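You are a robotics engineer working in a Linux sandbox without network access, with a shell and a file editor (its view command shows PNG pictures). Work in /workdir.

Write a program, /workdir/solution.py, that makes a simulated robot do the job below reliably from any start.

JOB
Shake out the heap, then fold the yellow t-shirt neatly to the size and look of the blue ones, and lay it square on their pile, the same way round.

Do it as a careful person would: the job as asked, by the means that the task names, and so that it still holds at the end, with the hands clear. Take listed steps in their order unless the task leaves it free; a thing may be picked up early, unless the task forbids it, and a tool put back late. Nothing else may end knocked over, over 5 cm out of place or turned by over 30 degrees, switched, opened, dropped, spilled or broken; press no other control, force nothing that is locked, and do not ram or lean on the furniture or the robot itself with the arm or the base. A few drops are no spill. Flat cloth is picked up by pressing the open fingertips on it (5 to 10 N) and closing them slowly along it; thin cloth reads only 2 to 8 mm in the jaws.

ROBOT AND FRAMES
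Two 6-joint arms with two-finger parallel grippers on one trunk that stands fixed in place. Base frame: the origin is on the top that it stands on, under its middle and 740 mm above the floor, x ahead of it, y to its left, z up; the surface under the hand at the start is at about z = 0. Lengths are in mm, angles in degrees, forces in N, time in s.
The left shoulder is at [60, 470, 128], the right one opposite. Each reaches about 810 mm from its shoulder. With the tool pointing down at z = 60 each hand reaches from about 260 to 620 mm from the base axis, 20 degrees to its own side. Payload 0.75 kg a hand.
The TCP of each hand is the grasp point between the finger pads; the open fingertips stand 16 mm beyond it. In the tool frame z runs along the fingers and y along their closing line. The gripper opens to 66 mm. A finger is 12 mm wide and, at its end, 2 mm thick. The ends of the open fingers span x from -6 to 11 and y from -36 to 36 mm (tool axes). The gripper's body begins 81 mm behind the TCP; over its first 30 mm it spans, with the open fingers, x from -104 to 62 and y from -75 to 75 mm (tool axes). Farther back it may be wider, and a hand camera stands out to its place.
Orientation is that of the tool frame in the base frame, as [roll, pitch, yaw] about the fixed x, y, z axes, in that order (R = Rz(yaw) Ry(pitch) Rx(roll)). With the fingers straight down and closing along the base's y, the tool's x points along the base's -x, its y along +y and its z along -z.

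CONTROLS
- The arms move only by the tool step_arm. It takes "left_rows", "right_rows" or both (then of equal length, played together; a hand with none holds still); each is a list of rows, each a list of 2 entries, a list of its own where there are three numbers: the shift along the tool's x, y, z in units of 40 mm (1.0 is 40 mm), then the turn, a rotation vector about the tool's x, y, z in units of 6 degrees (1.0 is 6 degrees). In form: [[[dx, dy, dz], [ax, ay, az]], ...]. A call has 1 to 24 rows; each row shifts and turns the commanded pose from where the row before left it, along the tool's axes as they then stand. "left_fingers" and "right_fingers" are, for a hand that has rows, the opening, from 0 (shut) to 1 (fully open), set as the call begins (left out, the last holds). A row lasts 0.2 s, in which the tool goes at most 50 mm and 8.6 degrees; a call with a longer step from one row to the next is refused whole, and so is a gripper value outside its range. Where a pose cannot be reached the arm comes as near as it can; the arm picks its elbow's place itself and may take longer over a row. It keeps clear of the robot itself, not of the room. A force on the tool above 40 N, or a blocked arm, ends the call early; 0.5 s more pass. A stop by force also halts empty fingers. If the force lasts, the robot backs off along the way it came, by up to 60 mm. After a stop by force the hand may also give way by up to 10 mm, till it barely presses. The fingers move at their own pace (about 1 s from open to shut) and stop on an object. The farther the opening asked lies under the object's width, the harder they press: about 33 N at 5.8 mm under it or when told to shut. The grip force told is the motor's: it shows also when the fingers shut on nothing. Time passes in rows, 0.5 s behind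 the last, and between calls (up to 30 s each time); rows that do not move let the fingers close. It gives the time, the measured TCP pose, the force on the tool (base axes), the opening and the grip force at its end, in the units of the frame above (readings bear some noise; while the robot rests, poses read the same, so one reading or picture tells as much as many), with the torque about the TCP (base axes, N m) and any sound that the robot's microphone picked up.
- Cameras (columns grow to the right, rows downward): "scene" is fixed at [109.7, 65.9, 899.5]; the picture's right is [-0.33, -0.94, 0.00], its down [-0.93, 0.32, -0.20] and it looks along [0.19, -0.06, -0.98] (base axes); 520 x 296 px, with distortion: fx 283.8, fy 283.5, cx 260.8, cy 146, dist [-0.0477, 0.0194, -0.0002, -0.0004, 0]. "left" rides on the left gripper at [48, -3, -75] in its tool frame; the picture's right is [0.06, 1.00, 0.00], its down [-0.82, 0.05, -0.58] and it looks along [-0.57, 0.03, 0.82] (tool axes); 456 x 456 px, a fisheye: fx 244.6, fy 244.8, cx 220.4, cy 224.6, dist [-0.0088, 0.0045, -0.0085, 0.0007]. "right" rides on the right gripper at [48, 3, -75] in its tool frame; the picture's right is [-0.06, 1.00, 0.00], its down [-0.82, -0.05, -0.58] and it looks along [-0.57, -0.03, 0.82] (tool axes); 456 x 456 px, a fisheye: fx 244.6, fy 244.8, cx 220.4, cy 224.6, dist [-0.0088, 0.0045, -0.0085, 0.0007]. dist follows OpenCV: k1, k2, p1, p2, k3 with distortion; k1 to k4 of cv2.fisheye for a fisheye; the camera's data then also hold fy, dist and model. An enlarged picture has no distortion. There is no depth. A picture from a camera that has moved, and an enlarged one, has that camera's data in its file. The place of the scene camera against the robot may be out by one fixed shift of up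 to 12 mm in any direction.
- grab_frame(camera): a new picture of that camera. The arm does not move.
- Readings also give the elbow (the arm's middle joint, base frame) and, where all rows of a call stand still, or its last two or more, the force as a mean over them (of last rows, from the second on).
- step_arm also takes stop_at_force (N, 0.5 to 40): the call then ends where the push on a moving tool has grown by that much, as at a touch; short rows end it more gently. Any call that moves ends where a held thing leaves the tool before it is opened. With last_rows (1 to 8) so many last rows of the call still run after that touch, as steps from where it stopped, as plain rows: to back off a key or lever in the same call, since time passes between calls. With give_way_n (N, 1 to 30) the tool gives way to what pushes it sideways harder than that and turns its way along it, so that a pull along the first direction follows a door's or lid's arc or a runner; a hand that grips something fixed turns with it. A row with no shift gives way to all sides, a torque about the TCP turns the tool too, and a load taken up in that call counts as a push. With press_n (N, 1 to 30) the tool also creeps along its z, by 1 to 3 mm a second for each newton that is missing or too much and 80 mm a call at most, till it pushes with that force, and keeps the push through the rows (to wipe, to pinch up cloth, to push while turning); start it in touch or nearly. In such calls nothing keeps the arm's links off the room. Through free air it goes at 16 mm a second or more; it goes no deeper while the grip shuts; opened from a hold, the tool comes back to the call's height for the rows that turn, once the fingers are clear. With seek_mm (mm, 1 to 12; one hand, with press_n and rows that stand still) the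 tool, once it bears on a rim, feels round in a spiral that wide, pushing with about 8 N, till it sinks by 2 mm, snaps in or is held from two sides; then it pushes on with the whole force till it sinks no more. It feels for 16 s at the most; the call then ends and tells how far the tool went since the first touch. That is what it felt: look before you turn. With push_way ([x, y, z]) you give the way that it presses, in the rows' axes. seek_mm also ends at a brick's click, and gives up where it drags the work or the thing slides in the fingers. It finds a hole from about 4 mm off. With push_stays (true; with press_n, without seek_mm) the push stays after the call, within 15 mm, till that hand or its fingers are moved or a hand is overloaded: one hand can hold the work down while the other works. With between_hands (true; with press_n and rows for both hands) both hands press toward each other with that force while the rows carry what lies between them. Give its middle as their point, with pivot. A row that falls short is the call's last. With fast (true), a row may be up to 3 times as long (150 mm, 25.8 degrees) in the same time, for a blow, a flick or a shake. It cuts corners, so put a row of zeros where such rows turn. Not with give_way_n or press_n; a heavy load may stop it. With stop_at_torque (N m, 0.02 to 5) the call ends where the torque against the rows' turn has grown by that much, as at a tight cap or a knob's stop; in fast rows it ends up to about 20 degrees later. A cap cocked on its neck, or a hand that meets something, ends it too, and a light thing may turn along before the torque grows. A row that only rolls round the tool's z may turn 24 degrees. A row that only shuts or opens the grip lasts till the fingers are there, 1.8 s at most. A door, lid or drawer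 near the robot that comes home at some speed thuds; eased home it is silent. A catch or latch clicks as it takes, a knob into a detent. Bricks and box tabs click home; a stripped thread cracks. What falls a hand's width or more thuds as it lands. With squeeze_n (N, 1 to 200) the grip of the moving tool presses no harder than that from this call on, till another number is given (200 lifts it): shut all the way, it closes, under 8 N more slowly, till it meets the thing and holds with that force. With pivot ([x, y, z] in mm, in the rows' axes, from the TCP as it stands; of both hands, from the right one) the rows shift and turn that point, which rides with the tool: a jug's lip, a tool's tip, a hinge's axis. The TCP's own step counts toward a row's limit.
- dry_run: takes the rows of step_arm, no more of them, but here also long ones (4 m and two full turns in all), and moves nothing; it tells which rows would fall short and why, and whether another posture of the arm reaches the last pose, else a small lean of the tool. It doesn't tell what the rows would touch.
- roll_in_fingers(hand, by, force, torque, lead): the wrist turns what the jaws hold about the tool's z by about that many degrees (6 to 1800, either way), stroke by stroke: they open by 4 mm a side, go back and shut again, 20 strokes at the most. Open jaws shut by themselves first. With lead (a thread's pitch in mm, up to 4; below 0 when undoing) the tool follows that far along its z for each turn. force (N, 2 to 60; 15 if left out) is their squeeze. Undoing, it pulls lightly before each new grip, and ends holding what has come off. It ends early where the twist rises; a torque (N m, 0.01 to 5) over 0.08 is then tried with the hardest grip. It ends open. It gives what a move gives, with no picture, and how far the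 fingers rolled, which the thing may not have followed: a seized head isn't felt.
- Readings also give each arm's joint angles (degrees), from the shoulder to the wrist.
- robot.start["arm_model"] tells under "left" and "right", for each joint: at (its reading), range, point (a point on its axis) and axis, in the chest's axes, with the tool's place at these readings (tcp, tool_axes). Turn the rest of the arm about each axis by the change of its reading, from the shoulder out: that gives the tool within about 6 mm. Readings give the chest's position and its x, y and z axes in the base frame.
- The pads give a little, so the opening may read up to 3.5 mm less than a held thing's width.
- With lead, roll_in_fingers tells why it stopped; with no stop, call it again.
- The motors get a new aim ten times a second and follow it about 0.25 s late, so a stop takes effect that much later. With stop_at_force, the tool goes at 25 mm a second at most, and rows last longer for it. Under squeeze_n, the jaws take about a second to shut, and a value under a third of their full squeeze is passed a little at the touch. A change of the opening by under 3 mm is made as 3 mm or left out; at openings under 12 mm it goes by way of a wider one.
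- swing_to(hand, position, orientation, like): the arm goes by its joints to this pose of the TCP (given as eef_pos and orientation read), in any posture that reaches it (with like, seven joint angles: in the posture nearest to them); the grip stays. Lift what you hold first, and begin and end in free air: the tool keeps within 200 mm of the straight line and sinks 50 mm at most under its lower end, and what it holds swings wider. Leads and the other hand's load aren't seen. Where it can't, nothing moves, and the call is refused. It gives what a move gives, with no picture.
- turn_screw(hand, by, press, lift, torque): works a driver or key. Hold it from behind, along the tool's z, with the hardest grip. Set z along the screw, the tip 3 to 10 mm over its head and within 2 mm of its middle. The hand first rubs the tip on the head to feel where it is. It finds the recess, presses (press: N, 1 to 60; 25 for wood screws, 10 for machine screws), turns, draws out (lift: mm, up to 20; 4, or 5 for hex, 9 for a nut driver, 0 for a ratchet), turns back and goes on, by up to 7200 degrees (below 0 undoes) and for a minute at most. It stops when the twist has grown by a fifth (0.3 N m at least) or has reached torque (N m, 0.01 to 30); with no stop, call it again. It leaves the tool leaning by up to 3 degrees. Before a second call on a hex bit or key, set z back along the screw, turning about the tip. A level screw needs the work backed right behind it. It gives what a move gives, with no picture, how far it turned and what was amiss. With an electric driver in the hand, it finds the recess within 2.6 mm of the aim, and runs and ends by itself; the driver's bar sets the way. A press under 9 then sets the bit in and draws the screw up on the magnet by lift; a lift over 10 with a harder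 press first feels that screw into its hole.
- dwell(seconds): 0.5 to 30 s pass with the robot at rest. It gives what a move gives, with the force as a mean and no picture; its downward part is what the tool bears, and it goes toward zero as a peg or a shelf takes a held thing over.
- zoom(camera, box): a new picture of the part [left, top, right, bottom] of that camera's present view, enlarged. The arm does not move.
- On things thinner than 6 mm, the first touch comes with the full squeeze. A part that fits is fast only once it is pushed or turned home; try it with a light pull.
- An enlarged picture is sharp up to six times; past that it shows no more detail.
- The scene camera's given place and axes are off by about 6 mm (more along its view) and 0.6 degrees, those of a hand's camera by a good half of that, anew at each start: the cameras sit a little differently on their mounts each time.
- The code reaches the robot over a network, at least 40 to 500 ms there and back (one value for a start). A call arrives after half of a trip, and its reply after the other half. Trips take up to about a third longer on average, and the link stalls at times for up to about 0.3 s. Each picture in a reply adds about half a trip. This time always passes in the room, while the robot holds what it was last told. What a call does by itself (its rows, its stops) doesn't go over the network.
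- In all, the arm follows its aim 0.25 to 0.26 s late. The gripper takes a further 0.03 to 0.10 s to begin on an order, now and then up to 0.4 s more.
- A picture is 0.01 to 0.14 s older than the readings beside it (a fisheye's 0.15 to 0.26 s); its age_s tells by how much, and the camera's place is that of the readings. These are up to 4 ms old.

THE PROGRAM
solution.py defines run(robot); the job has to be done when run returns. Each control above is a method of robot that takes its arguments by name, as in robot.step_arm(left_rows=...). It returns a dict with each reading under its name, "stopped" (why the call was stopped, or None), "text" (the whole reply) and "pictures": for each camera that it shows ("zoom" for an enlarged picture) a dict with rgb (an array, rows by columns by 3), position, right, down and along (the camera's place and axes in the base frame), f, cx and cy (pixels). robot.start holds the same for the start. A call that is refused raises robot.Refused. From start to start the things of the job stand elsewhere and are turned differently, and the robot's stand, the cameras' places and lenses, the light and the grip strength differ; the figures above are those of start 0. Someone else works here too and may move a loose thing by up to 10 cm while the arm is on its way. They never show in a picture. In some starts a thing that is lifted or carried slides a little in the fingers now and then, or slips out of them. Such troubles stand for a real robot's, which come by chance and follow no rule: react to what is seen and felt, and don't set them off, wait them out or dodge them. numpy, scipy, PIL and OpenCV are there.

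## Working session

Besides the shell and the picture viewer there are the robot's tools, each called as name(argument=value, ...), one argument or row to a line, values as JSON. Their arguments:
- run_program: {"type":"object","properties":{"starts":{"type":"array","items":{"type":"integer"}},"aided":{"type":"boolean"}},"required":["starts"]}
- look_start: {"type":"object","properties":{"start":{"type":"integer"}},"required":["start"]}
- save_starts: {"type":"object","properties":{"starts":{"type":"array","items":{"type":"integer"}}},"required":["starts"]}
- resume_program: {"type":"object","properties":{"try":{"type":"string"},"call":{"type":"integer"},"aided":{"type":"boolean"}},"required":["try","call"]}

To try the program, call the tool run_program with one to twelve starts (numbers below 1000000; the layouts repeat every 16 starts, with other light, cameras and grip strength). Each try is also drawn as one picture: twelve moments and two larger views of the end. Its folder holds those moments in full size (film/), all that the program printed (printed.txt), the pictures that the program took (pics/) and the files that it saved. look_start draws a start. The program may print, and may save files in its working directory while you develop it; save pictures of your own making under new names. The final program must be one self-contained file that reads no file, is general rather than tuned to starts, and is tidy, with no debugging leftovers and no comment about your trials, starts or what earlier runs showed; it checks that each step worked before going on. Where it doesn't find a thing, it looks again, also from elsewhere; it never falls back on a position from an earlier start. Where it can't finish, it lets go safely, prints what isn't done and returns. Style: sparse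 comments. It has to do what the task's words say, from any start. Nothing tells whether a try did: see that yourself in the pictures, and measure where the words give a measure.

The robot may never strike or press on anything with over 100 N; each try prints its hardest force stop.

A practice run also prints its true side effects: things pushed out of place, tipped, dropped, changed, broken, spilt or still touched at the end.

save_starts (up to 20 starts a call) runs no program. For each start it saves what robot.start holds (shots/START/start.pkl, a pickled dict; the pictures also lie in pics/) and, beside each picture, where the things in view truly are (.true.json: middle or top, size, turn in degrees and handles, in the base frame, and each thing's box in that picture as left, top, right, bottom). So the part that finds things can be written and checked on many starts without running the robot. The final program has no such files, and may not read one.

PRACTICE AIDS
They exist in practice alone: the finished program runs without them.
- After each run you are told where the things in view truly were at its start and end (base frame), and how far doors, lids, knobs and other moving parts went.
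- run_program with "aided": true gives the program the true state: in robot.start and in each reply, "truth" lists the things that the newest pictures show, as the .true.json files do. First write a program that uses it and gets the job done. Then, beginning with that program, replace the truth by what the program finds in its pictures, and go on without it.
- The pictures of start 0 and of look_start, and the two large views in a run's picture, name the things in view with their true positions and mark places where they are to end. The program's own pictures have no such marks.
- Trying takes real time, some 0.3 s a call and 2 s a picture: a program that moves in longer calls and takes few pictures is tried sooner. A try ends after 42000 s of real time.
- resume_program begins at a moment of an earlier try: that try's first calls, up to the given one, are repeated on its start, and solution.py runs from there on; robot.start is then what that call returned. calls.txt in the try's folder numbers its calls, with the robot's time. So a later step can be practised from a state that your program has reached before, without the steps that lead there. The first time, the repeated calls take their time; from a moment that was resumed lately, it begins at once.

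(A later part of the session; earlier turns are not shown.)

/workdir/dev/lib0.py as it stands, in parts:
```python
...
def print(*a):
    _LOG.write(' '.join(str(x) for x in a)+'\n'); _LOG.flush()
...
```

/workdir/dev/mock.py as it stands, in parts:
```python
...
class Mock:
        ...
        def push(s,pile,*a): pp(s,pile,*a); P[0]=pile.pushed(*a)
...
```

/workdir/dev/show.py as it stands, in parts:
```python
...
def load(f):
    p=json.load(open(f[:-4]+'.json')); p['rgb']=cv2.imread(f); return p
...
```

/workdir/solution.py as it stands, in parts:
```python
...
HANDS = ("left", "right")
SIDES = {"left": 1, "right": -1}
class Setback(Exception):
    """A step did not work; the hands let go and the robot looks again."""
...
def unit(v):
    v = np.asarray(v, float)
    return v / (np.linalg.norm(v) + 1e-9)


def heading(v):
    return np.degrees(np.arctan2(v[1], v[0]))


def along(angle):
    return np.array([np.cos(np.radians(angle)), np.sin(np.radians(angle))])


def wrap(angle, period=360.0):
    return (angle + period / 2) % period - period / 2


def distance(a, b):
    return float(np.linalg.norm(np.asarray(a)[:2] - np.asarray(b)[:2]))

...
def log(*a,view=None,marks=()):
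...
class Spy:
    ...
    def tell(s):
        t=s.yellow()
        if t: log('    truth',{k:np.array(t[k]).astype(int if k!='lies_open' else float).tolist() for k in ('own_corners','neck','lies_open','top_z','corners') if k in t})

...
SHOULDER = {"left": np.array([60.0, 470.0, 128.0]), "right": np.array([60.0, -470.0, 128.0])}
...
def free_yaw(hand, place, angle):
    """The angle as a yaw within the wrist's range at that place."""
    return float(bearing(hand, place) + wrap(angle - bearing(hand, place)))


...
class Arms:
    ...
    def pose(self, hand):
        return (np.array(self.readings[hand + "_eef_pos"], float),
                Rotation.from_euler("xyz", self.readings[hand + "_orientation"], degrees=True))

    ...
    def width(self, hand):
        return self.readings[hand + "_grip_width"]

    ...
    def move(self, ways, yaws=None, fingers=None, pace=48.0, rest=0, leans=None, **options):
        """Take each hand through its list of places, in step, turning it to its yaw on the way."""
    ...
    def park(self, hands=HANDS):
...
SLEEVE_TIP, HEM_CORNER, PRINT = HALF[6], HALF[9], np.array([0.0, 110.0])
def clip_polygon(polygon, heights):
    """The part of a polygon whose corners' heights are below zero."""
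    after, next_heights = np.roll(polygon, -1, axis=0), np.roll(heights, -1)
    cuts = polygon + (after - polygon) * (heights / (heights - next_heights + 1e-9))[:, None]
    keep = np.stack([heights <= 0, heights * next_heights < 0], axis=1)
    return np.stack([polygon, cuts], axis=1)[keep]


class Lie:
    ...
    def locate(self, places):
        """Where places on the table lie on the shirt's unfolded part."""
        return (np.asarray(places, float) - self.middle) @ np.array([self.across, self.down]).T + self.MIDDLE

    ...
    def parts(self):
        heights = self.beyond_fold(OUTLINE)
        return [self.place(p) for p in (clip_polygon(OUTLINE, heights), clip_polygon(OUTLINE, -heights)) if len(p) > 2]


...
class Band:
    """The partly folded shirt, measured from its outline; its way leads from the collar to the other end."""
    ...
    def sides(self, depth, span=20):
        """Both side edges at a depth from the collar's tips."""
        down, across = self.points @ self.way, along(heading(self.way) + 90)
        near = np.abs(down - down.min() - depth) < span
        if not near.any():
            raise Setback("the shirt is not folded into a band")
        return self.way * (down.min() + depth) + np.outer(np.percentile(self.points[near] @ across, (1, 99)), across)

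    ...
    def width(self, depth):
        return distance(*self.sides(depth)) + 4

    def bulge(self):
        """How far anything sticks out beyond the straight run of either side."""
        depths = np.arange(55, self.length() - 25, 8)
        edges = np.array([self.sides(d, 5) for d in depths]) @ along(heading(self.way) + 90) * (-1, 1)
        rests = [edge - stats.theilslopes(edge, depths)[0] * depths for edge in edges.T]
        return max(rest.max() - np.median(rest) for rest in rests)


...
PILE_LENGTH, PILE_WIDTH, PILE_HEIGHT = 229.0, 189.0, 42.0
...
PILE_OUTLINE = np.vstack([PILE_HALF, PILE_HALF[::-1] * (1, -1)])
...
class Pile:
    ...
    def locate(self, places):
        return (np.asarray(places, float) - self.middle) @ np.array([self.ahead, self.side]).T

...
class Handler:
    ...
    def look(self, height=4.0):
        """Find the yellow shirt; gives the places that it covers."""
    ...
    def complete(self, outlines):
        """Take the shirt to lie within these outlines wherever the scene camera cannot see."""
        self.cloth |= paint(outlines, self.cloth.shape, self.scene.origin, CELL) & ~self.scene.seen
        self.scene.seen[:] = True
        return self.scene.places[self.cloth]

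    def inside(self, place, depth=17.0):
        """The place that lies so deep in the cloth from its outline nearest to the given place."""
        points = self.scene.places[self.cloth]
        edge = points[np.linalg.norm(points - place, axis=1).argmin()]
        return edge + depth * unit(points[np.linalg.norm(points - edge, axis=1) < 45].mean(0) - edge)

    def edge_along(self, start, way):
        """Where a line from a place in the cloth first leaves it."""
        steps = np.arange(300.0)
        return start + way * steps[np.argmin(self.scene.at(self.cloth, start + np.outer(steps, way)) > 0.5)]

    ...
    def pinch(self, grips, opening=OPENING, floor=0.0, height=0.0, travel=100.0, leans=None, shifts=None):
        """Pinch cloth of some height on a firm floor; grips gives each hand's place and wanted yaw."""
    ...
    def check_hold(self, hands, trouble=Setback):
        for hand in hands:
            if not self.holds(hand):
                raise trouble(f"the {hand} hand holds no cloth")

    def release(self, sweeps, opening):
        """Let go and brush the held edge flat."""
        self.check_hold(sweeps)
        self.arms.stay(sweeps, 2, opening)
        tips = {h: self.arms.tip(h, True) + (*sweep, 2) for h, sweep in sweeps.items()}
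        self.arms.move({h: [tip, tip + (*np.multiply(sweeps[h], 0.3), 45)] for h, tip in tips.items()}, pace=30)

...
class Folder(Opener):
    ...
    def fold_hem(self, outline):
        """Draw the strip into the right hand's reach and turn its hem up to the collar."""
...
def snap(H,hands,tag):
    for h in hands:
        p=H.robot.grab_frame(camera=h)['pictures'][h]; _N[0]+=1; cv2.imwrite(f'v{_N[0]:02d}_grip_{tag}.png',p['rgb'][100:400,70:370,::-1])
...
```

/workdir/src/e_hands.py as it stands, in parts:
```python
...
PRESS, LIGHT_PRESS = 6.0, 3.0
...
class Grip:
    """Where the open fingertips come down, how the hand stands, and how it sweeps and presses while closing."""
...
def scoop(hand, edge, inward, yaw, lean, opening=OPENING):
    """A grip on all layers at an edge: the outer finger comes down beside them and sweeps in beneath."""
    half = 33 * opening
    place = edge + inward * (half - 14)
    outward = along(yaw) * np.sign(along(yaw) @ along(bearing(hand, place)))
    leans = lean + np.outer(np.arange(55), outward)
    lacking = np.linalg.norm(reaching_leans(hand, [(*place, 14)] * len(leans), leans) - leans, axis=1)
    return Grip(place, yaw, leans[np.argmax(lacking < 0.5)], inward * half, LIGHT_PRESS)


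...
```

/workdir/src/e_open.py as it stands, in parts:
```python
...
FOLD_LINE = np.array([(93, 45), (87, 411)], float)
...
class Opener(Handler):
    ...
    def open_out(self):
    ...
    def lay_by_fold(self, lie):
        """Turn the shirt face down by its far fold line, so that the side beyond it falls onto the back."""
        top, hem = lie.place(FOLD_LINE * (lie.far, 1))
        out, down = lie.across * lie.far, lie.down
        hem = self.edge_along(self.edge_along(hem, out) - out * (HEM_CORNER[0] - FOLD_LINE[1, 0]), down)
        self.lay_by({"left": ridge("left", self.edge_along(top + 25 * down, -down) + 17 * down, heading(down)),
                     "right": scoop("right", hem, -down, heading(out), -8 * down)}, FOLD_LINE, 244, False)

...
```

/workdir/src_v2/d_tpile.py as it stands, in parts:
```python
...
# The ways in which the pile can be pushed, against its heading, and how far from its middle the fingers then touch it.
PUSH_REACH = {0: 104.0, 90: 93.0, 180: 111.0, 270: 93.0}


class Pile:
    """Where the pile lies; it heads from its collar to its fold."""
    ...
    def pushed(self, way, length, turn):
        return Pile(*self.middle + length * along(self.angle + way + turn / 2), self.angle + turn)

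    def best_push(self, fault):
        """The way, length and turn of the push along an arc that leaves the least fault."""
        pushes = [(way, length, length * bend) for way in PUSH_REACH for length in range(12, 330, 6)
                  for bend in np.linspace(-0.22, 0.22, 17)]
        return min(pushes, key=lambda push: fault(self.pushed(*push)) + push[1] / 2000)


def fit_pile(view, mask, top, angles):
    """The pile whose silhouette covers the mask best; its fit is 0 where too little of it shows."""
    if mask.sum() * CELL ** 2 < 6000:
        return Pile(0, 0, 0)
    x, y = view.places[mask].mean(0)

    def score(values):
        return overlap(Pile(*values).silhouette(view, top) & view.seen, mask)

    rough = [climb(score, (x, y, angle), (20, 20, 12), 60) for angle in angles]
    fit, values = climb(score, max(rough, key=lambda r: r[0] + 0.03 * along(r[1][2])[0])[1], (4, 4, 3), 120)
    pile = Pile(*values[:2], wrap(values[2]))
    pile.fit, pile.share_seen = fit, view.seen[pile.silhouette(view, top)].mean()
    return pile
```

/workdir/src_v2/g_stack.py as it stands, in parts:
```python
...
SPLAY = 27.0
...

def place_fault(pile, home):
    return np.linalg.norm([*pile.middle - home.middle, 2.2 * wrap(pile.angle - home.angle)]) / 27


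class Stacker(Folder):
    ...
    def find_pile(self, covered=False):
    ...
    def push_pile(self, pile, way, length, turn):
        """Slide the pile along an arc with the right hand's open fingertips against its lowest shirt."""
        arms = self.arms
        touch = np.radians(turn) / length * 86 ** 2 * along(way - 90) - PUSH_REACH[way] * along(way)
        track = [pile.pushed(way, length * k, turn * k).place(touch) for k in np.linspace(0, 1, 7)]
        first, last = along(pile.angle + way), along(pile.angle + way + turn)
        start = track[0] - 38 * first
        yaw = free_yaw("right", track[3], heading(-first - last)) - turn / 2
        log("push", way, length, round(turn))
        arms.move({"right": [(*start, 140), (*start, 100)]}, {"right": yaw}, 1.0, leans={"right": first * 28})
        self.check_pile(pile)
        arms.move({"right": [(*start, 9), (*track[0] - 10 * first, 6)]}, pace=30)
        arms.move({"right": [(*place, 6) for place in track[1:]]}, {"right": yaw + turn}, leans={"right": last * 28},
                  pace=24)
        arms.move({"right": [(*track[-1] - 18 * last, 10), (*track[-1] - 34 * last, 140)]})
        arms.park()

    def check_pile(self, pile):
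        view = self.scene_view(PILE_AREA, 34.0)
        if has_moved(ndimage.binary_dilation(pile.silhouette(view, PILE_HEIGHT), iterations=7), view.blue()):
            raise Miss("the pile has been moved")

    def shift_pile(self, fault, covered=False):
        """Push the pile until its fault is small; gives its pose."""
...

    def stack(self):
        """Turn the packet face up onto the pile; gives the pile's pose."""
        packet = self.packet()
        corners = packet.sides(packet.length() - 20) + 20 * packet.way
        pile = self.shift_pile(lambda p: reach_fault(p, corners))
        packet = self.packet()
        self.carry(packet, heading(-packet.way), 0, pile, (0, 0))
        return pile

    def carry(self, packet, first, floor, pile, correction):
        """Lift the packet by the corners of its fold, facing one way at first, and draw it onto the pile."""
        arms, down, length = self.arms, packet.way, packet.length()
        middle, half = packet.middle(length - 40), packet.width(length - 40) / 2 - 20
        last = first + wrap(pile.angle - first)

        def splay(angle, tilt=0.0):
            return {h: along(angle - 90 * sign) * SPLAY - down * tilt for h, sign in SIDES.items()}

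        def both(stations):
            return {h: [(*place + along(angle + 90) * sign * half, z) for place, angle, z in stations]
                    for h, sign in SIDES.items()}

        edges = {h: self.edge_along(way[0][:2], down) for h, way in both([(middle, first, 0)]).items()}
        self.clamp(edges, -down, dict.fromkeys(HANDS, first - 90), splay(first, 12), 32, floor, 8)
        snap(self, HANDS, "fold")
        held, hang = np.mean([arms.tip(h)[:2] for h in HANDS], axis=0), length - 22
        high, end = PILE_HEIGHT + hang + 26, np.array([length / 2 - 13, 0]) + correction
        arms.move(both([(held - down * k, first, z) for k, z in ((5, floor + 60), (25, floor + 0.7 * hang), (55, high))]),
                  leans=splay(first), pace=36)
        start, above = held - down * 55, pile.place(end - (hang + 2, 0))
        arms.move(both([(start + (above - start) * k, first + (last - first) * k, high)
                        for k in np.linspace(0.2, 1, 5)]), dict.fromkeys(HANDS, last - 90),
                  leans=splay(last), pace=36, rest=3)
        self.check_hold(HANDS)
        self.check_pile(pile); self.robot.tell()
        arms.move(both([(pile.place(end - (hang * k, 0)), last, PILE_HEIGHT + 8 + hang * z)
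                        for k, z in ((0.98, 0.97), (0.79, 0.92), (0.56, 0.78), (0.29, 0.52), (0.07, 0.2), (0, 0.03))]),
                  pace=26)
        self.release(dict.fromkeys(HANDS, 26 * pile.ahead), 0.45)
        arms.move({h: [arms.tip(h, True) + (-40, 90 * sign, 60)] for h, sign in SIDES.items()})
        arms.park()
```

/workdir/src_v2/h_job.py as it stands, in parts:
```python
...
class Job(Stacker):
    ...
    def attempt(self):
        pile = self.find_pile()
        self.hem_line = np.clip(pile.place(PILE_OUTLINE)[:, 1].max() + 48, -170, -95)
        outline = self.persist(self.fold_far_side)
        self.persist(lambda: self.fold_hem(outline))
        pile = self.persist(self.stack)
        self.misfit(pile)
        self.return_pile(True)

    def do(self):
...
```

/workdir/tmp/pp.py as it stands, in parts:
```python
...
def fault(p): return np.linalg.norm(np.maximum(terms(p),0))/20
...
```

```bash
cd /workdir; sed -i 's/FOLD_LINE, 244, False/FOLD_LINE, 238, False/' src/e_open.py
cat > src/f_fold.py <<'E'


# ---------------------------------------------------------------- folding

# With its shoulders held at this height, the strip's hem trails this far behind them.
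LIFT, TRAIL = 240.0, 236.0
HEM_GOAL = np.array([255.0, -10.0])


def mirrored(v, normal):
    return v - 2 * (v @ normal) * normal


class Folder(Opener):
    """Folds the face-down shirt into a packet that lies face up."""

    def fold_far_side(self):
        """Turn the far sleeve and side onto the back; gives the outline that the strip should have."""
        arms, lie = self.arms, self.open_out()
        out, down = lie.across * lie.far, lie.down
        line = lie.place(FOLD_LINE * (lie.far, 1))
        normal = along(heading(line[1] - line[0]) + 90)

        cuff, sleeve = 0.79 * down - 0.61 * out, 0.61 * down + 0.79 * out
        tip = self.inside(lie.place(SLEEVE_TIP * (lie.far, 1)), 0)
        edges = {"left": self.edge_along(tip - 35 * sleeve + 25 * cuff, -cuff),
                 "right": self.edge_along(lie.place((lie.far * 100, 416)), out)}
        inward = {"left": cuff, "right": -out}
        grips = {h: scoop(h, edges[h], inward[h], heading(inward[h]) + 90, 8 * inward[h]) for h in HANDS}
        grips["right"].yaw = free_yaw("right", edges["right"], grips["right"].yaw + 180)
        self.pinch(grips)

        ways = {}
        for hand, slack in (("left", 20), ("right", 14)):
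            start, held = arms.tip(hand)[:2], grips[hand].place + grips[hand].sweep
            across = 2 * (held - line[0]) @ normal - slack
            ways[hand] = [(*start + (held - normal * across - start) * k, 16 + 0.425 * across * z)
                          for k, z in ((0.1, 0.5), (0.35, 1), (0.62, 1), (0.87, 0.52), (1, 0))]
        arms.move(ways, {"left": arms.yaw["left"] - 104, "right": arms.yaw["right"]}, pace=36,
                  leans={h: -8 * mirrored(inward[h], normal) * -1 for h in HANDS})
        self.release({h: -28 * mirrored(inward[h], normal) for h in HANDS}, 0.35)
        arms.park()
        body = lie.parts()[0]
        return clip_polygon(body, (body - line[0]) @ normal)

    def strip(self, outline):
        self.look()
        strip = Band(self.complete([outline]), np.array([0.0, -1.0]))
        log("strip", round(strip.length()), [round(strip.width(t)) for t in (70, 220, 400)], round(strip.bulge(), 1), view=self.scene); self.robot.tell()
        if strip.length() < 415 or strip.bulge() > 14 or any(abs(strip.width(d) - 182) > 21 for d in (70, 220, 400)):
            raise Setback("the sides are not folded neatly")
        return strip

    def fold_in_half(self, outline):
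        """Lift the strip by its shoulders, draw its hem clear of the pile and lay the shoulders on the hem."""
        arms, strip = self.arms, self.strip(outline)
        down, out = strip.way, along(heading(strip.way) + 90)
        edges = dict(zip(HANDS, strip.sides(42, 12)[::-1]))
        inward = {h: along(heading(down) - 60 * sign) for h, sign in SIDES.items()}
        self.pinch({h: scoop(h, edges[h], inward[h], heading(out) - 60 * sign, 10 * inward[h])
                    for h, sign in SIDES.items()}, height=5)
        snap(self, HANDS, "shoulder")
        start = np.mean([arms.tip(h)[:2] for h in HANDS], axis=0)
        apart = distance(arms.tip("left"), arms.tip("right"))

        def both(stations):
            return {h: [(*place + out * sign * apart / 2, z) for place, z in stations] for h, sign in SIDES.items()}

        top = np.maximum(start, HEM_GOAL - TRAIL * down)
        arms.move(both([(start + (top - start) * k, z) for k, z in ((0.1, 60), (0.5, 150), (1, LIFT))]),
                  dict.fromkeys(HANDS, heading(out)), leans={h: -16 * sign * out for h, sign in SIDES.items()}, pace=30)
        self.check_hold(HANDS)

        points, hem = self.look(), top + TRAIL * down
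        for _ in range(2):
            depth = np.percentile(points @ down, 99.7)
            corner = np.percentile(points[points @ down > depth - 45] @ out, 99)
            seen = depth * down + (corner - strip.width(400) / 2 + 2) * out
            if distance(seen, top + TRAIL * down) < 60:
                hem, down = seen, unit(down + unit(seen - top))
                out = along(heading(down) + 90)
        log("dragged", hem.round(), top.round(), round(heading(down)), round(apart), view=self.scene, marks=[hem]); self.robot.tell()
        inward = {h: along(heading(-down) + 60 * sign) for h, sign in SIDES.items()}
        arc = ((190, 215), (140, 170), (90, 120), (56, 68), (42, 36), (38, 22))
        arms.move(both([(hem - down * k, z) for k, z in arc]), {h: heading(out) + 60 * sign for h, sign in SIDES.items()},
                  leans={h: 20 * inward[h] for h in HANDS}, pace=30)
        self.release({h: -26 * inward[h] for h in HANDS}, 0.35)
        arms.move({h: [arms.tip(h, True) + (0, 70 * sign, 50)] for h, sign in SIDES.items()})
        arms.park()

    def packet(self):
        packet = Band(self.look(14), np.array([0.0, 1.0]))
        length = packet.length()
        log("half", round(length), [round(packet.width(t)) for t in (70, length - 40)], round(packet.bulge(), 1), round(heading(packet.way)), view=self.scene); self.robot.tell()
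        if abs(length - 226) > 25 or any(abs(packet.width(d) - 184) > 25 for d in (70, length - 40)):
            raise Setback("the shirt is not folded in half neatly")
        return packet
E
sed -i 's/leans={h: -8 \* mirrored(inward\[h\], normal) \* -1 for h in HANDS}/leans={h: 8 * mirrored(inward[h], normal) for h in HANDS}/' src/f_fold.py
python3 - <<'E'
p='/workdir/src/g_stack.py'; s=open(p).read()
a=s.index('SPLAY = '); b=s.index('def place_fault')
s=s[:a]+'''SPLAY, TILT = 18.0, 12.0
PACKET_TOP = PILE_HEIGHT + 16
RUN_UP = 62.0


def room_fault(pile):
    """How far the pile is from leaving room for the open shirt."""
    outline = pile.place(PILE_OUTLINE)
    excess = (outline[:, 1].max() + 240, 2 * (outline[:, 0].max() - 455),
              2 * (125 - np.linalg.norm(outline - SHOULDER["right"][:2], axis=1).min()))
    return np.linalg.norm(np.maximum(excess, 0)) / 32


def reach_fault(pile, corners):
    """How far the pile is from where both hands reach over it, clear of the mast and of the packet's corners."""
    far, near = pile.place((120, 75)), pile.place((-90, 75))
    excess = (distance(far, SHOULDER["left"]) - 665, distance(near, SHOULDER["left"]) - 630, 175 - near[0],
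              PILE_WIDTH / 2 + 55 - pile.locate(corners)[:, 1].min(), pile.middle[0] - 325,
              2 * (abs(pile.angle - 8) - 15))
    return np.linalg.norm(np.maximum(excess, 0)) / 24


'''+s[b:]
s=s.replace('''        start = track[0] - 38 * first
''','''        start = track[0] - RUN_UP * first
''')
a=s.index('        arms.move({"right": [(*start, 140)'); b=s.index('        arms.move({"right": [(*track[-1] - 18')
s=s[:a]+'''        arms.move({"right": [(*start, 140), (*start, 100)]}, {"right": yaw}, 1.0, leans={"right": first * 28})
        self.check_pile(pile)
        arms.move({"right": [(*start, 8)]}, pace=30, rest=2)
        arms.move({"right": [(*place, 6) for place in (track[0] - 25 * first, *track[1:])]}, {"right": yaw + turn},
                  leans={"right": last * 28}, pace=17)
'''+s[b:]
a=s.index('    def stack(')
s=s[:a]+'''    def stack(self):
        """Lay the packet on the pile; gives the pile's pose."""
        packet = self.packet()
        corners = packet.sides(40) - 40 * packet.way
        pile = self.shift_pile(lambda p: reach_fault(p, corners))
        self.carry(self.packet(), pile)
        return pile

    def carry(self, packet, pile):
        """Lift the packet by its collar end, set its fold on the pile's far end and lay it back over the pile."""
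        arms, inward, length = self.arms, packet.way, packet.length()
        first, across = heading(inward), along(heading(inward) + 90)
        last, middle = first + wrap(pile.angle - first), packet.middle(length / 2)

        def leans(angle):
            return {h: along(angle - 90 * sign) * SPLAY + along(angle) * TILT for h, sign in SIDES.items()}

        half = packet.width(60) / 2 - 19
        edges = {h: self.edge_along(packet.middle(70) + across * sign * half, -inward) for h, sign in SIDES.items()}
        self.pinch({h: scoop(h, edges[h], inward, first - 90, leans(first)[h], 0.73) for h in HANDS}, 0.73, height=10)
        snap(self, HANDS, "collar")
        held = {h: (arms.tip(h)[:2] - middle) @ np.array([inward, across]).T for h in HANDS}
        hang = length / 2 - np.mean([place[0] for place in held.values()]) + 8

        def both(stations):
            return {h: [(*place + held[h] @ np.array([along(angle), along(angle + 90)]), z)
                        for place, angle, z in stations] for h in HANDS}

        high = PILE_HEIGHT + hang + 36
        start, above = middle + 45 * inward, pile.place((hang + 8, 0))
        arms.move(both([(middle + k * inward, first, z) for k, z in ((5, 60), (25, 0.7 * hang), (45, high))]), pace=36)
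        arms.move(both([(start + (above - start) * k, first + (last - first) * k, high) for k in np.linspace(0.2, 1, 5)]),
                  dict.fromkeys(HANDS, last - 90), leans=leans(last), pace=36, rest=3)
        self.check_hold(HANDS)
        self.check_pile(pile); self.robot.tell()
        arms.move(both([(pile.place((hang * k, 0)), last, PILE_HEIGHT + 8 + hang * z)
                        for k, z in ((1.03, 0.97), (0.8, 0.92), (0.56, 0.78), (0.29, 0.52), (0.1, 0.22))]), pace=26)
        self.robot.tell()
        ends = both([(pile.middle, last, PILE_HEIGHT + 13)])
        arms.move({h: [ends[h][0] + np.r_[(arms.tip(h, True) - arms.tip(h))[:2], 0]] for h in HANDS}, pace=20)
        log("ends", {h: (arms.tip(h) - ends[h][0]).round() for h in HANDS}, {h: held[h].round() for h in HANDS}, round(hang))
        self.release(dict.fromkeys(HANDS, -28 * pile.ahead), 0.45)
        arms.move({h: [arms.tip(h, True) + (40, 90 * sign, 60)] for h, sign in SIDES.items()})
        arms.park()
'''
open(p,'w').write(s)
p='/workdir/src/h_job.py'; s=open(p).read()
s=s.replace('''        pile = self.find_pile()
        self.hem_line = np.clip(pile.place(PILE_OUTLINE)[:, 1].max() + 48, -170, -95)
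''','''        pile = self.shift_pile(room_fault)
        self.hem_line = max(pile.place(PILE_OUTLINE)[:, 1].max() + 30, -235)
''').replace("self.fold_hem(outline)","self.fold_in_half(outline)")
open(p,'w').write(s)
E
cat > dev/x15.py <<'E'
def run(robot):
    Job(Spy(robot)).do()
E
bash dev/build.sh x15; python3 -m pyflakes solution.py 2>&1 | head; sed -n 20,100p src/g_stack.py
```

```text
python3.13: No module named pyflakes
    far, near = pile.place((120, 75)), pile.place((-90, 75))
    excess = (distance(far, SHOULDER["left"]) - 665, distance(near, SHOULDER["left"]) - 630, 175 - near[0],
              PILE_WIDTH / 2 + 55 - pile.locate(corners)[:, 1].min(), pile.middle[0] - 325,
              2 * (abs(pile.angle - 8) - 15))
    return np.linalg.norm(np.maximum(excess, 0)) / 24


def place_fault(pile, home):
    return np.linalg.norm([*pile.middle - home.middle, 2.2 * wrap(pile.angle - home.angle)]) / 27


class Stacker(Folder):
    """Slides the pile to where both hands reach it, lays the packet on it and slides it back."""

    home = pile = None

    def find_pile(self, covered=False):
        def fit(view):
            if covered:
                pile = fit_pile(view, view.blue() | view.yellow(), PILE_HEIGHT + 22, self.pile.angle + np.r_[-40, 0, 40])
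            else:
                pile = fit_pile(view, view.blue(), PILE_HEIGHT, range(0, 360, 45))
            log("pile", pile.middle.round(), round(pile.angle), round(pile.fit, 3), round(pile.share_seen, 2), self.robot.blues(), view=view, marks=[pile.place(PILE_OUTLINE)])
            return pile

        pile = fit(self.scene_view(PILE_AREA, 34.0))
        for place in ((370, -380), (400, -250)):
            if pile.fit < 0.8 or pile.share_seen < 0.6:
                pile = fit(self.wide_view("right", place, PILE_AREA, 34.0))
        if pile.fit < 0.7:
            raise Setback("the pile of blue shirts is not in sight")
        self.pile = pile
        return pile

    def push_pile(self, pile, way, length, turn):
        """Slide the pile along an arc with the right hand's open fingertips against its lowest shirt."""
        arms = self.arms
        touch = np.radians(turn) / length * 86 ** 2 * along(way - 90) - PUSH_REACH[way] * along(way)
        track = [pile.pushed(way, length * k, turn * k).place(touch) for k in np.linspace(0, 1, 7)]
        first, last = along(pile.angle + way), along(pile.angle + way + turn)
        start = track[0] - RUN_UP * first
        yaw = free_yaw("right", track[3], heading(-first - last)) - turn / 2
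        log("push", way, length, round(turn))
        arms.move({"right": [(*start, 140), (*start, 100)]}, {"right": yaw}, 1.0, leans={"right": first * 28})
        self.check_pile(pile)
        arms.move({"right": [(*start, 8)]}, pace=30, rest=2)
        arms.move({"right": [(*place, 6) for place in (track[0] - 25 * first, *track[1:])]}, {"right": yaw + turn},
                  leans={"right": last * 28}, pace=17)
        arms.move({"right": [(*track[-1] - 18 * last, 10), (*track[-1] - 34 * last, 140)]})
        arms.park()

    def check_pile(self, pile):
        view = self.scene_view(PILE_AREA, 34.0)
        if has_moved(ndimage.binary_dilation(pile.silhouette(view, PILE_HEIGHT), iterations=7), view.blue()):
            raise Miss("the pile has been moved")

    def shift_pile(self, fault, covered=False):
        """Push the pile until its fault is small; gives its pose."""
        for _ in range(6):
            pile = self.find_pile(covered)
            if fault(pile) < 1:
                return pile
            first = self.home is None
            self.home = self.home or pile
            try:
                self.push_pile(pile, *pile.best_push(fault))
            except Setback as trouble:
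                print("Pushing again:", trouble); log("SETBACK", trouble)
                if first and isinstance(trouble, Miss):
                    self.home = None
                self.let_go()
        raise Setback("the pile cannot be slid into place")

    def return_pile(self, covered):
        if self.home:
            self.shift_pile(lambda pile: place_fault(pile, self.home), covered)
            self.home = None

    def stack(self):
        """Lay the packet on the pile; gives the pile's pose."""
        packet = self.packet()
```

```bash
cd /workdir; python3 - <<'E'
p='src/e_hands.py'; s=open(p).read()
s=s.replace("    return Grip(place, yaw, leans[np.argmax(lacking < 0.5)], inward * half, LIGHT_PRESS)","    return Grip(place, free_yaw(hand, place, yaw), leans[np.argmax(lacking < 0.5)], inward * half, LIGHT_PRESS)")
open(p,'w').write(s)
p='src/f_fold.py'; s=open(p).read()
s=s.replace('''        grips = {h: scoop(h, edges[h], inward[h], heading(inward[h]) + 90, 8 * inward[h]) for h in HANDS}
        grips["right"].yaw = free_yaw("right", edges["right"], grips["right"].yaw + 180)
''','''        grips = {h: scoop(h, edges[h], inward[h], heading(inward[h]) + 90 * sign, 8 * inward[h]) for h, sign in SIDES.items()}
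''')
open(p,'w').write(s)
p='src/g_stack.py'; s=open(p).read()
s=s.replace("PILE_WIDTH / 2 + 55 - pile.locate(corners)[:, 1].min(), pile.middle[0] - 325,","0.65 * (PILE_WIDTH / 2 + 57 - pile.locate(corners)[:, 1].min()), pile.middle[0] - 325,")
s=s.replace("RUN_UP = 62.0\n","")
s=s.replace("pile.best_push(fault)","best_push(pile, fault)")
s=s.replace("\n\nclass Stacker",'''

def best_push(pile, fault):
    """The way, length and turn of the push along an arc that leaves the least fault."""
    starts = {way: pile.place(-(reach + RUN_UP) * along(way)) for way, reach in PUSH_REACH.items()}
    pushes = [(way, length, length * bend) for way, start in starts.items()
              if distance(start, SHOULDER["right"]) > 165 and np.linalg.norm(start) > 130
              for length in range(12, 330, 6) for bend in np.linspace(-0.22, 0.22, 17)]
    return min(pushes, key=lambda push: fault(pile.pushed(*push)) + push[1] / 2000 + abs(push[2]) / 1000)


class Stacker''').replace("/ 27\n\n\n\n","/ 27\n\n\n")
open(p,'w').write(s)
p='src/d_tpile.py'; s=open(p).read()
a=s.index('\n    def best_push'); b=s.index('\n\ndef fit_pile')
s=s[:a]+s[b:]
s=s.replace("270: 93.0}\n","270: 93.0}\nRUN_UP = 60.0\n")
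open(p,'w').write(s)
E
cat > tmp/pushplan.py <<'E'
import json,sys,os,pickle
src=''.join(open(f'/workdir/src/{f}').read() for f in sorted(os.listdir('/workdir/src')) if f.endswith('.py'))
def log(*a,**k): pass
exec(src)
corners=np.array([(165,-25),(350,-25)],float)
for n in range(16):
    T=json.load(open(f'shots/{n}/pics/000_scene.true.json'))['things']; B=sorted([t for t in T if 'blue' in t['name']],key=lambda t:-t['centre'][2])
    home=p=Pile(*B[0]['centre'][:2],B[0]['yaw']-90); o=f'{n} {p.middle} {p.angle}'
    for name,f in (('room',room_fault),('reach',lambda q:reach_fault(q,corners)),('home',lambda q:place_fault(q,home))):
        for i in range(4):
            if f(p)<1: break
            b=best_push(p,f); st=p.place(-(PUSH_REACH[b[0]]+RUN_UP)*along(b[0])); p=p.pushed(*b)
            o+=f' | {name} {b[0]},{b[1]},{b[2]:.0f} d{distance(st,SHOULDER["right"]):.0f}> {p.middle.round().astype(int)} {p.angle:.0f} f{f(p):.1f}'
    print(o)
E
python3 tmp/pushplan.py; for s in 0 2 4 5 6 7 8 9 10 11; do grep -E "pile \[|^push" runs/030_start$s/log.txt | cut -c1-130; echo; done
```

```text
0 [ 310. -349.] 3.0 | reach 90,150,8 d260> [ 291 -200] 11 f0.0 | home 270,150,-8 d466> [ 310 -349] 3 f0.0
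1 [ 339. -425.] -9.0 | reach 90,240,26 d276> [ 321 -186] 17 f0.2 | home 270,240,-26 d481> [ 339 -425] -9 f0.0
2 [ 305. -359.] 25.0 | reach 90,180,-25 d311> [ 266 -183] 0 f0.0 | home 270,180,25 d485> [ 305 -359] 25 f0.0
3 [ 325. -299.] 21.0 | room 270,78,-17 d378> [ 342 -375] 4 f0.0 | reach 90,186,10 d298> [ 313 -191] 14 f0.0 | home 270,108,3 d478> [ 342 -295] 17 f0.7
4 [ 308. -346.] 27.0 | reach 90,168,-28 d318> [ 270 -182] -1 f0.1 | home 270,168,28 d489> [ 308 -346] 27 f0.0
5 [ 330. -344.] -5.0 | reach 90,156,17 d258> [ 320 -188] 12 f0.1 | home 270,156,-17 d488> [ 330 -344] -5 f0.0
6 [ 305. -332.] -24.0 | reach 90,156,34 d183> [ 324 -177] 10 f0.2 | home 270,156,-34 d502> [ 305 -332] -24 f0.0
7 [ 304. -425.] 10.0 | reach 90,240,-7 d290> [ 276 -187] 3 f0.0 | home 270,240,7 d483> [ 304 -425] 10 f0.0
8 [ 268. -294.] 33.0 | room 270,84,0 d329> [ 314 -364] 33 f0.0 | reach 90,192,-37 d338> [ 266 -179] -4 f0.2 | home 270,120,26 d494> [ 285 -297] 22 f1.1 | home 180,18,4 d451> [ 268 -304] 26 f0.7
9 [ 307. -360.] -4.0 | reach 90,168,14 d240> [ 298 -192] 10 f0.0 | home 270,168,-14 d478> [ 307 -360] -4 f0.0
10 [ 283. -318.] 28.0 | room 270,48,-1 d324> [ 305 -361] 27 f0.0 | reach 90,192,-26 d315> [ 260 -174] 0 f0.2 | home 270,144,24 d491> [ 291 -315] 24 f0.4
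11 [ 316. -422.] -11.0 | reach 90,228,25 d249> [ 310 -194] 14 f0.0 | home 270,228,-25 d475> [ 316 -422] -11 f0.0
12 [ 323. -369.] -18.0 | reach 90,180,35 d220> [ 325 -189] 17 f0.1 | home 270,180,-35 d481> [ 323 -369] -18 f0.0
13 [ 273. -326.] 3.0 | reach 90,150,-4 d221> [ 271 -176] -1 f0.1 | home 270,150,4 d495> [ 273 -326] 3 f0.0
14 [ 325. -353.] -2.0 | reach 90,162,13 d262> [ 312 -192] 11 f0.1 | home 270,162,-13 d482> [ 325 -353] -2 f0.0
15 [ 254. -301.] -4.0 | room 270,192,42 d381> [ 311 -484] 38 f0.0 | reach 90,306,-50 d371> [ 242 -186] -12 f1.0 | reach 90,12,3 d201> [ 244 -175] -10 f0.6 | home 270,126,10 d493> [ 234 -300] 1 f0.8
<v01> pile [ 321. -349.] 5 0.939 1.0 [([310.0, -349.0, 31.0], 3.0), ([298.0, -355.0, 10.0], 1.0)]
<v21> pile [ 321. -349.] 5 0.94 1.0 [([310.0, -349.0, 31.0], 3.0), ([298.0, -355.0, 10.0], 1.0)]
push 90 162 9
<v22> pile [ 294. -180.] 12 0.951 1.0 [([282.0, -180.0, 31.0], 12.0), ([271.0, -191.0, 10.0], 9.0)]
<v29> pile [ 305. -176.] 17 0.851 1.0 [([282.0, -180.0, 31.0], 12.0), ([271.0, -191.0, 10.0], 9.0)]
push 270 174 -14
<v30> pile [ 334. -346.] 5 0.878 1.0 [([307.0, -348.0, 31.0], 4.0), ([294.0, -353.0, 10.0], 2.0)]

<v01> pile [ 327. -360.] 24 0.837 0.57 [([305.0, -359.0, 31.0], 25.0), ([298.0, -365.0, 10.0], 22.0)]
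<v02> pile [ 323. -352.] 22 0.885 0.99 [([305.0, -359.0, 31.0], 25.0), ([298.0, -365.0, 10.0], 22.0)]
<v30> pile [ 326. -360.] 24 0.836 0.57 [([305.0, -359.0, 31.0], 25.0), ([298.0, -365.0, 10.0], 22.0)]
<v31> pile [ 327. -352.] 21 0.829 1.0 [([305.0, -359.0, 31.0], 25.0), ([298.0, -365.0, 10.0], 22.0)]
push 90 174 -14
<v32> pile [ 276. -172.] 10 0.975 1.0 [([260.0, -176.0, 31.0], 10.0), ([249.0, -187.0, 10.0], 7.0)]
<v39> pile [ 281. -163.] 2 0.9 1.0 [([260.0, -176.0, 31.0], 10.0), ([249.0, -187.0, 10.0], 7.0)]
push 270 192 21
<v40> pile [ 337. -341.] 23 0.808 0.68 [([306.0, -351.0, 31.0], 29.0), ([299.0, -351.0, 10.0], 26.0)]

<v01> pile [ 311. -353.] 26 0.958 0.99 [([308.0, -346.0, 31.0], 27.0), ([302.0, -351.0, 10.0], 24.0)]
<v21> pile [ 311. -353.] 26 0.958 0.99 [([308.0, -346.0, 31.0], 27.0), ([302.0, -351.0, 10.0], 24.0)]
push 90 180 -25
<v22> pile [ 266. -172.] 1 0.974 1.0 [([269.0, -168.0, 31.0], 1.0), ([259.0, -171.0, 10.0], -2.0)]
<v29> pile [ 277. -176.] -2 0.858 1.0 [([269.0, -168.0, 31.0], 1.0), ([259.0, -171.0, 10.0], -2.0)]
push 270 180 30
<v30> pile [ 329. -358.] 31 0.924 0.94 [([313.0, -349.0, 31.0], 31.0), ([306.0, -354.0, 10.0], 29.0)]

<v01> pile [ 335. -347.] -5 0.98 0.68 [([330.0, -344.0, 31.0], -5.0), ([320.0, -343.0, 10.0], -7.0)]
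<v24> pile [ 335. -347.] -5 0.98 0.68 [([330.0, -344.0, 31.0], -5.0), ([320.0, -343.0, 10.0], -7.0)]
push 90 162 22
<v25> pile [ 436. -154.] -38 0.979 1.0 [([429.0, -156.0, 31.0], -37.0), ([424.0, -155.0, 10.0], -41.0)]
push 180 192 42
<v26> pile [ 252. -106.] 1 0.974 1.0 [([247.0, -106.0, 31.0], 1.0), ([240.0, -107.0, 10.0], -3.0)]
push 270 48 0
<v27> pile [ 258. -163.] 5 0.976 1.0 [([252.0, -163.0, 31.0], 7.0), ([243.0, -169.0, 10.0], 3.0)]
<v32> pile [ 241. -144.] 2 0.977 1.0 [([236.0, -145.0, 31.0], 4.0), ([229.0, -148.0, 10.0], 0.0)]
push 270 42 -5
<v33> pile [ 238. -202.] -3 0.981 0.96 [([232.0, -202.0, 31.0], -1.0), ([226.0, -202.0, 10.0], -5.0)]
<v38> pile [ 228. -180.] -5 0.979 0.99 [([222.0, -182.0, 31.0], -3.0), ([216.0, -179.0, 10.0], -8.0)]
push 270 24 -3
<v39> pile [ 223. -221.] -5 0.979 0.88 [([218.0, -221.0, 31.0], -4.0), ([211.0, -218.0, 10.0], -9.0)]
push 90 12 -2
<v40> pile [ 223. -221.] -5 0.979 0.88 [([218.0, -221.0, 31.0], -4.0), ([211.0, -218.0, 10.0], -9.0)]
push 90 12 -2
<v41> pile [ 222. -221.] -5 0.98 0.88 [([218.0, -221.0, 31.0], -4.0), ([211.0, -218.0, 10.0], -9.0)]
push 90 12 -2
<v42> pile [ 223. -221.] -5 0.978 0.88 [([218.0, -221.0, 31.0], -4.0), ([211.0, -218.0, 10.0], -9.0)]
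push 90 12 -2
<v43> pile [ 223. -221.] -5 0.979 0.88 [([218.0, -221.0, 31.0], -4.0), ([211.0, -218.0, 10.0], -9.0)]
push 90 12 -2

<v01> pile [ 317. -327.] -24 0.971 1.0 [([305.0, -332.0, 31.0], -24.0), ([296.0, -337.0, 10.0], -26.0)]
<v34> pile [ 319. -328.] -24 0.971 1.0 [([305.0, -334.0, 31.0], -24.0), ([296.0, -338.0, 10.0], -27.0)]
push 90 174 38
<v35> pile [ 329. -153.] 14 0.962 1.0 [([317.0, -155.0, 31.0], 14.0), ([306.0, -166.0, 10.0], 11.0)]
<v42> pile [ 346. -145.] 16 0.822 1.0 [([317.0, -155.0, 31.0], 14.0), ([306.0, -166.0, 10.0], 11.0)]
push 270 186 -41
<v43> pile [ 352. -341.] -22 0.823 1.0 [([312.0, -336.0, 31.0], -20.0), ([303.0, -336.0, 10.0], -21.0)]
push 180 36 -2
<v44> pile [ 321. -328.] -21 0.832 1.0 [([294.0, -329.0, 31.0], -19.0), ([288.0, -330.0, 10.0], -21.0)]

<v01> pile [ 294. -435.] 8 0.946 1.0 [([304.0, -425.0, 31.0], 10.0), ([293.0, -437.0, 10.0], 8.0)]
<v21> pile [ 293. -433.] 10 0.945 1.0 [([304.0, -425.0, 31.0], 10.0), ([293.0, -437.0, 10.0], 8.0)]
push 90 252 -7
<v22> pile [ 269. -166.] 3 0.971 1.0 [([277.0, -160.0, 31.0], 4.0), ([265.0, -165.0, 10.0], 2.0)]
<v29> pile [ 283. -161.] 1 0.891 1.0 [([281.0, -161.0, 31.0], 6.0), ([270.0, -167.0, 10.0], 4.0)]
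push 270 270 7
<v30> pile [ 305. -435.] 7 0.905 1.0 [([306.0, -424.0, 31.0], 12.0), ([296.0, -435.0, 10.0], 10.0)]

<v01> pile [ 286. -294.] 32 0.956 1.0 [([268.0, -294.0, 31.0], 33.0), ([263.0, -299.0, 10.0], 30.0)]
<v32> pile [ 286. -298.] 29 0.956 1.0 [([268.0, -298.0, 31.0], 29.0), ([262.0, -302.0, 10.0], 28.0)]
push 90 126 -28
<v33> pile [ 244. -171.] 4 0.971 1.0 [([231.0, -173.0, 31.0], 3.0), ([219.0, -178.0, 10.0], 2.0)]
<v40> pile [ 246. -182.] 4 0.887 1.0 [([231.0, -173.0, 31.0], 3.0), ([219.0, -178.0, 10.0], 2.0)]
push 270 120 26
<v41> pile [ 286. -290.] 35 0.873 1.0 [([266.0, -284.0, 31.0], 37.0), ([262.0, -289.0, 10.0], 37.0)]

<v01> pile [ 303. -347.] -3 0.944 1.0 [([307.0, -360.0, 31.0], -4.0), ([297.0, -359.0, 10.0], -6.0)]
<v21> pile [ 304. -348.] -3 0.945 1.0 [([307.0, -360.0, 31.0], -4.0), ([297.0, -359.0, 10.0], -6.0)]
push 90 156 17
<v22> pile [ 280. -192.] 16 0.951 1.0 [([283.0, -202.0, 31.0], 17.0), ([273.0, -213.0, 10.0], 14.0)]
<v29> pile [ 291. -190.] 22 0.888 1.0 [([283.0, -202.0, 31.0], 17.0), ([273.0, -213.0, 10.0], 14.0)]
push 270 156 -30
<v30> pile [ 318. -348.] 1 0.889 1.0 [([308.0, -356.0, 31.0], -3.0), ([299.0, -358.0, 10.0], -3.0)]

<v01> pile [ 287. -328.] 27 0.958 1.0 [([283.0, -318.0, 31.0], 28.0), ([276.0, -323.0, 10.0], 25.0)]
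<v24> pile [ 285. -337.] 31 0.951 1.0 [([281.0, -328.0, 31.0], 32.0), ([275.0, -325.0, 10.0], 26.0)]
push 90 174 -33
<v25> pile [ 243. -155.] -3 0.966 1.0 [([240.0, -151.0, 31.0], -3.0), ([235.0, -146.0, 10.0], -7.0)]
<v32> pile [ 240. -161.] 6 0.868 1.0 [([241.0, -152.0, 31.0], -2.0), ([235.0, -147.0, 10.0], -6.0)]
push 270 186 20
<v33> pile [ 299. -351.] 31 0.879 1.0 [([295.0, -338.0, 31.0], 30.0), ([291.0, -337.0, 10.0], 26.0)]

<v01> pile [ 322. -425.] -14 0.969 0.88 [([316.0, -422.0, 31.0], -11.0), ([306.0, -420.0, 10.0], -14.0)]
<v24> pile [ 322. -424.] -14 0.971 0.88 [([316.0, -422.0, 31.0], -11.0), ([306.0, -420.0, 10.0], -14.0)]
push 90 234 32
<v25> pile [ 315. -181.] 17 0.964 1.0 [([305.0, -184.0, 31.0], 18.0), ([295.0, -193.0, 10.0], 15.0)]
<v32> pile [ 334. -172.] 19 0.867 1.0 [([305.0, -184.0, 31.0], 18.0), ([295.0, -193.0, 10.0], 15.0)]
push 270 246 -41
<v33> pile [ 312. -415.] -22 0.878 0.87 [([299.0, -412.0, 31.0], -18.0), ([290.0, -412.0, 10.0], -19.0)]
```

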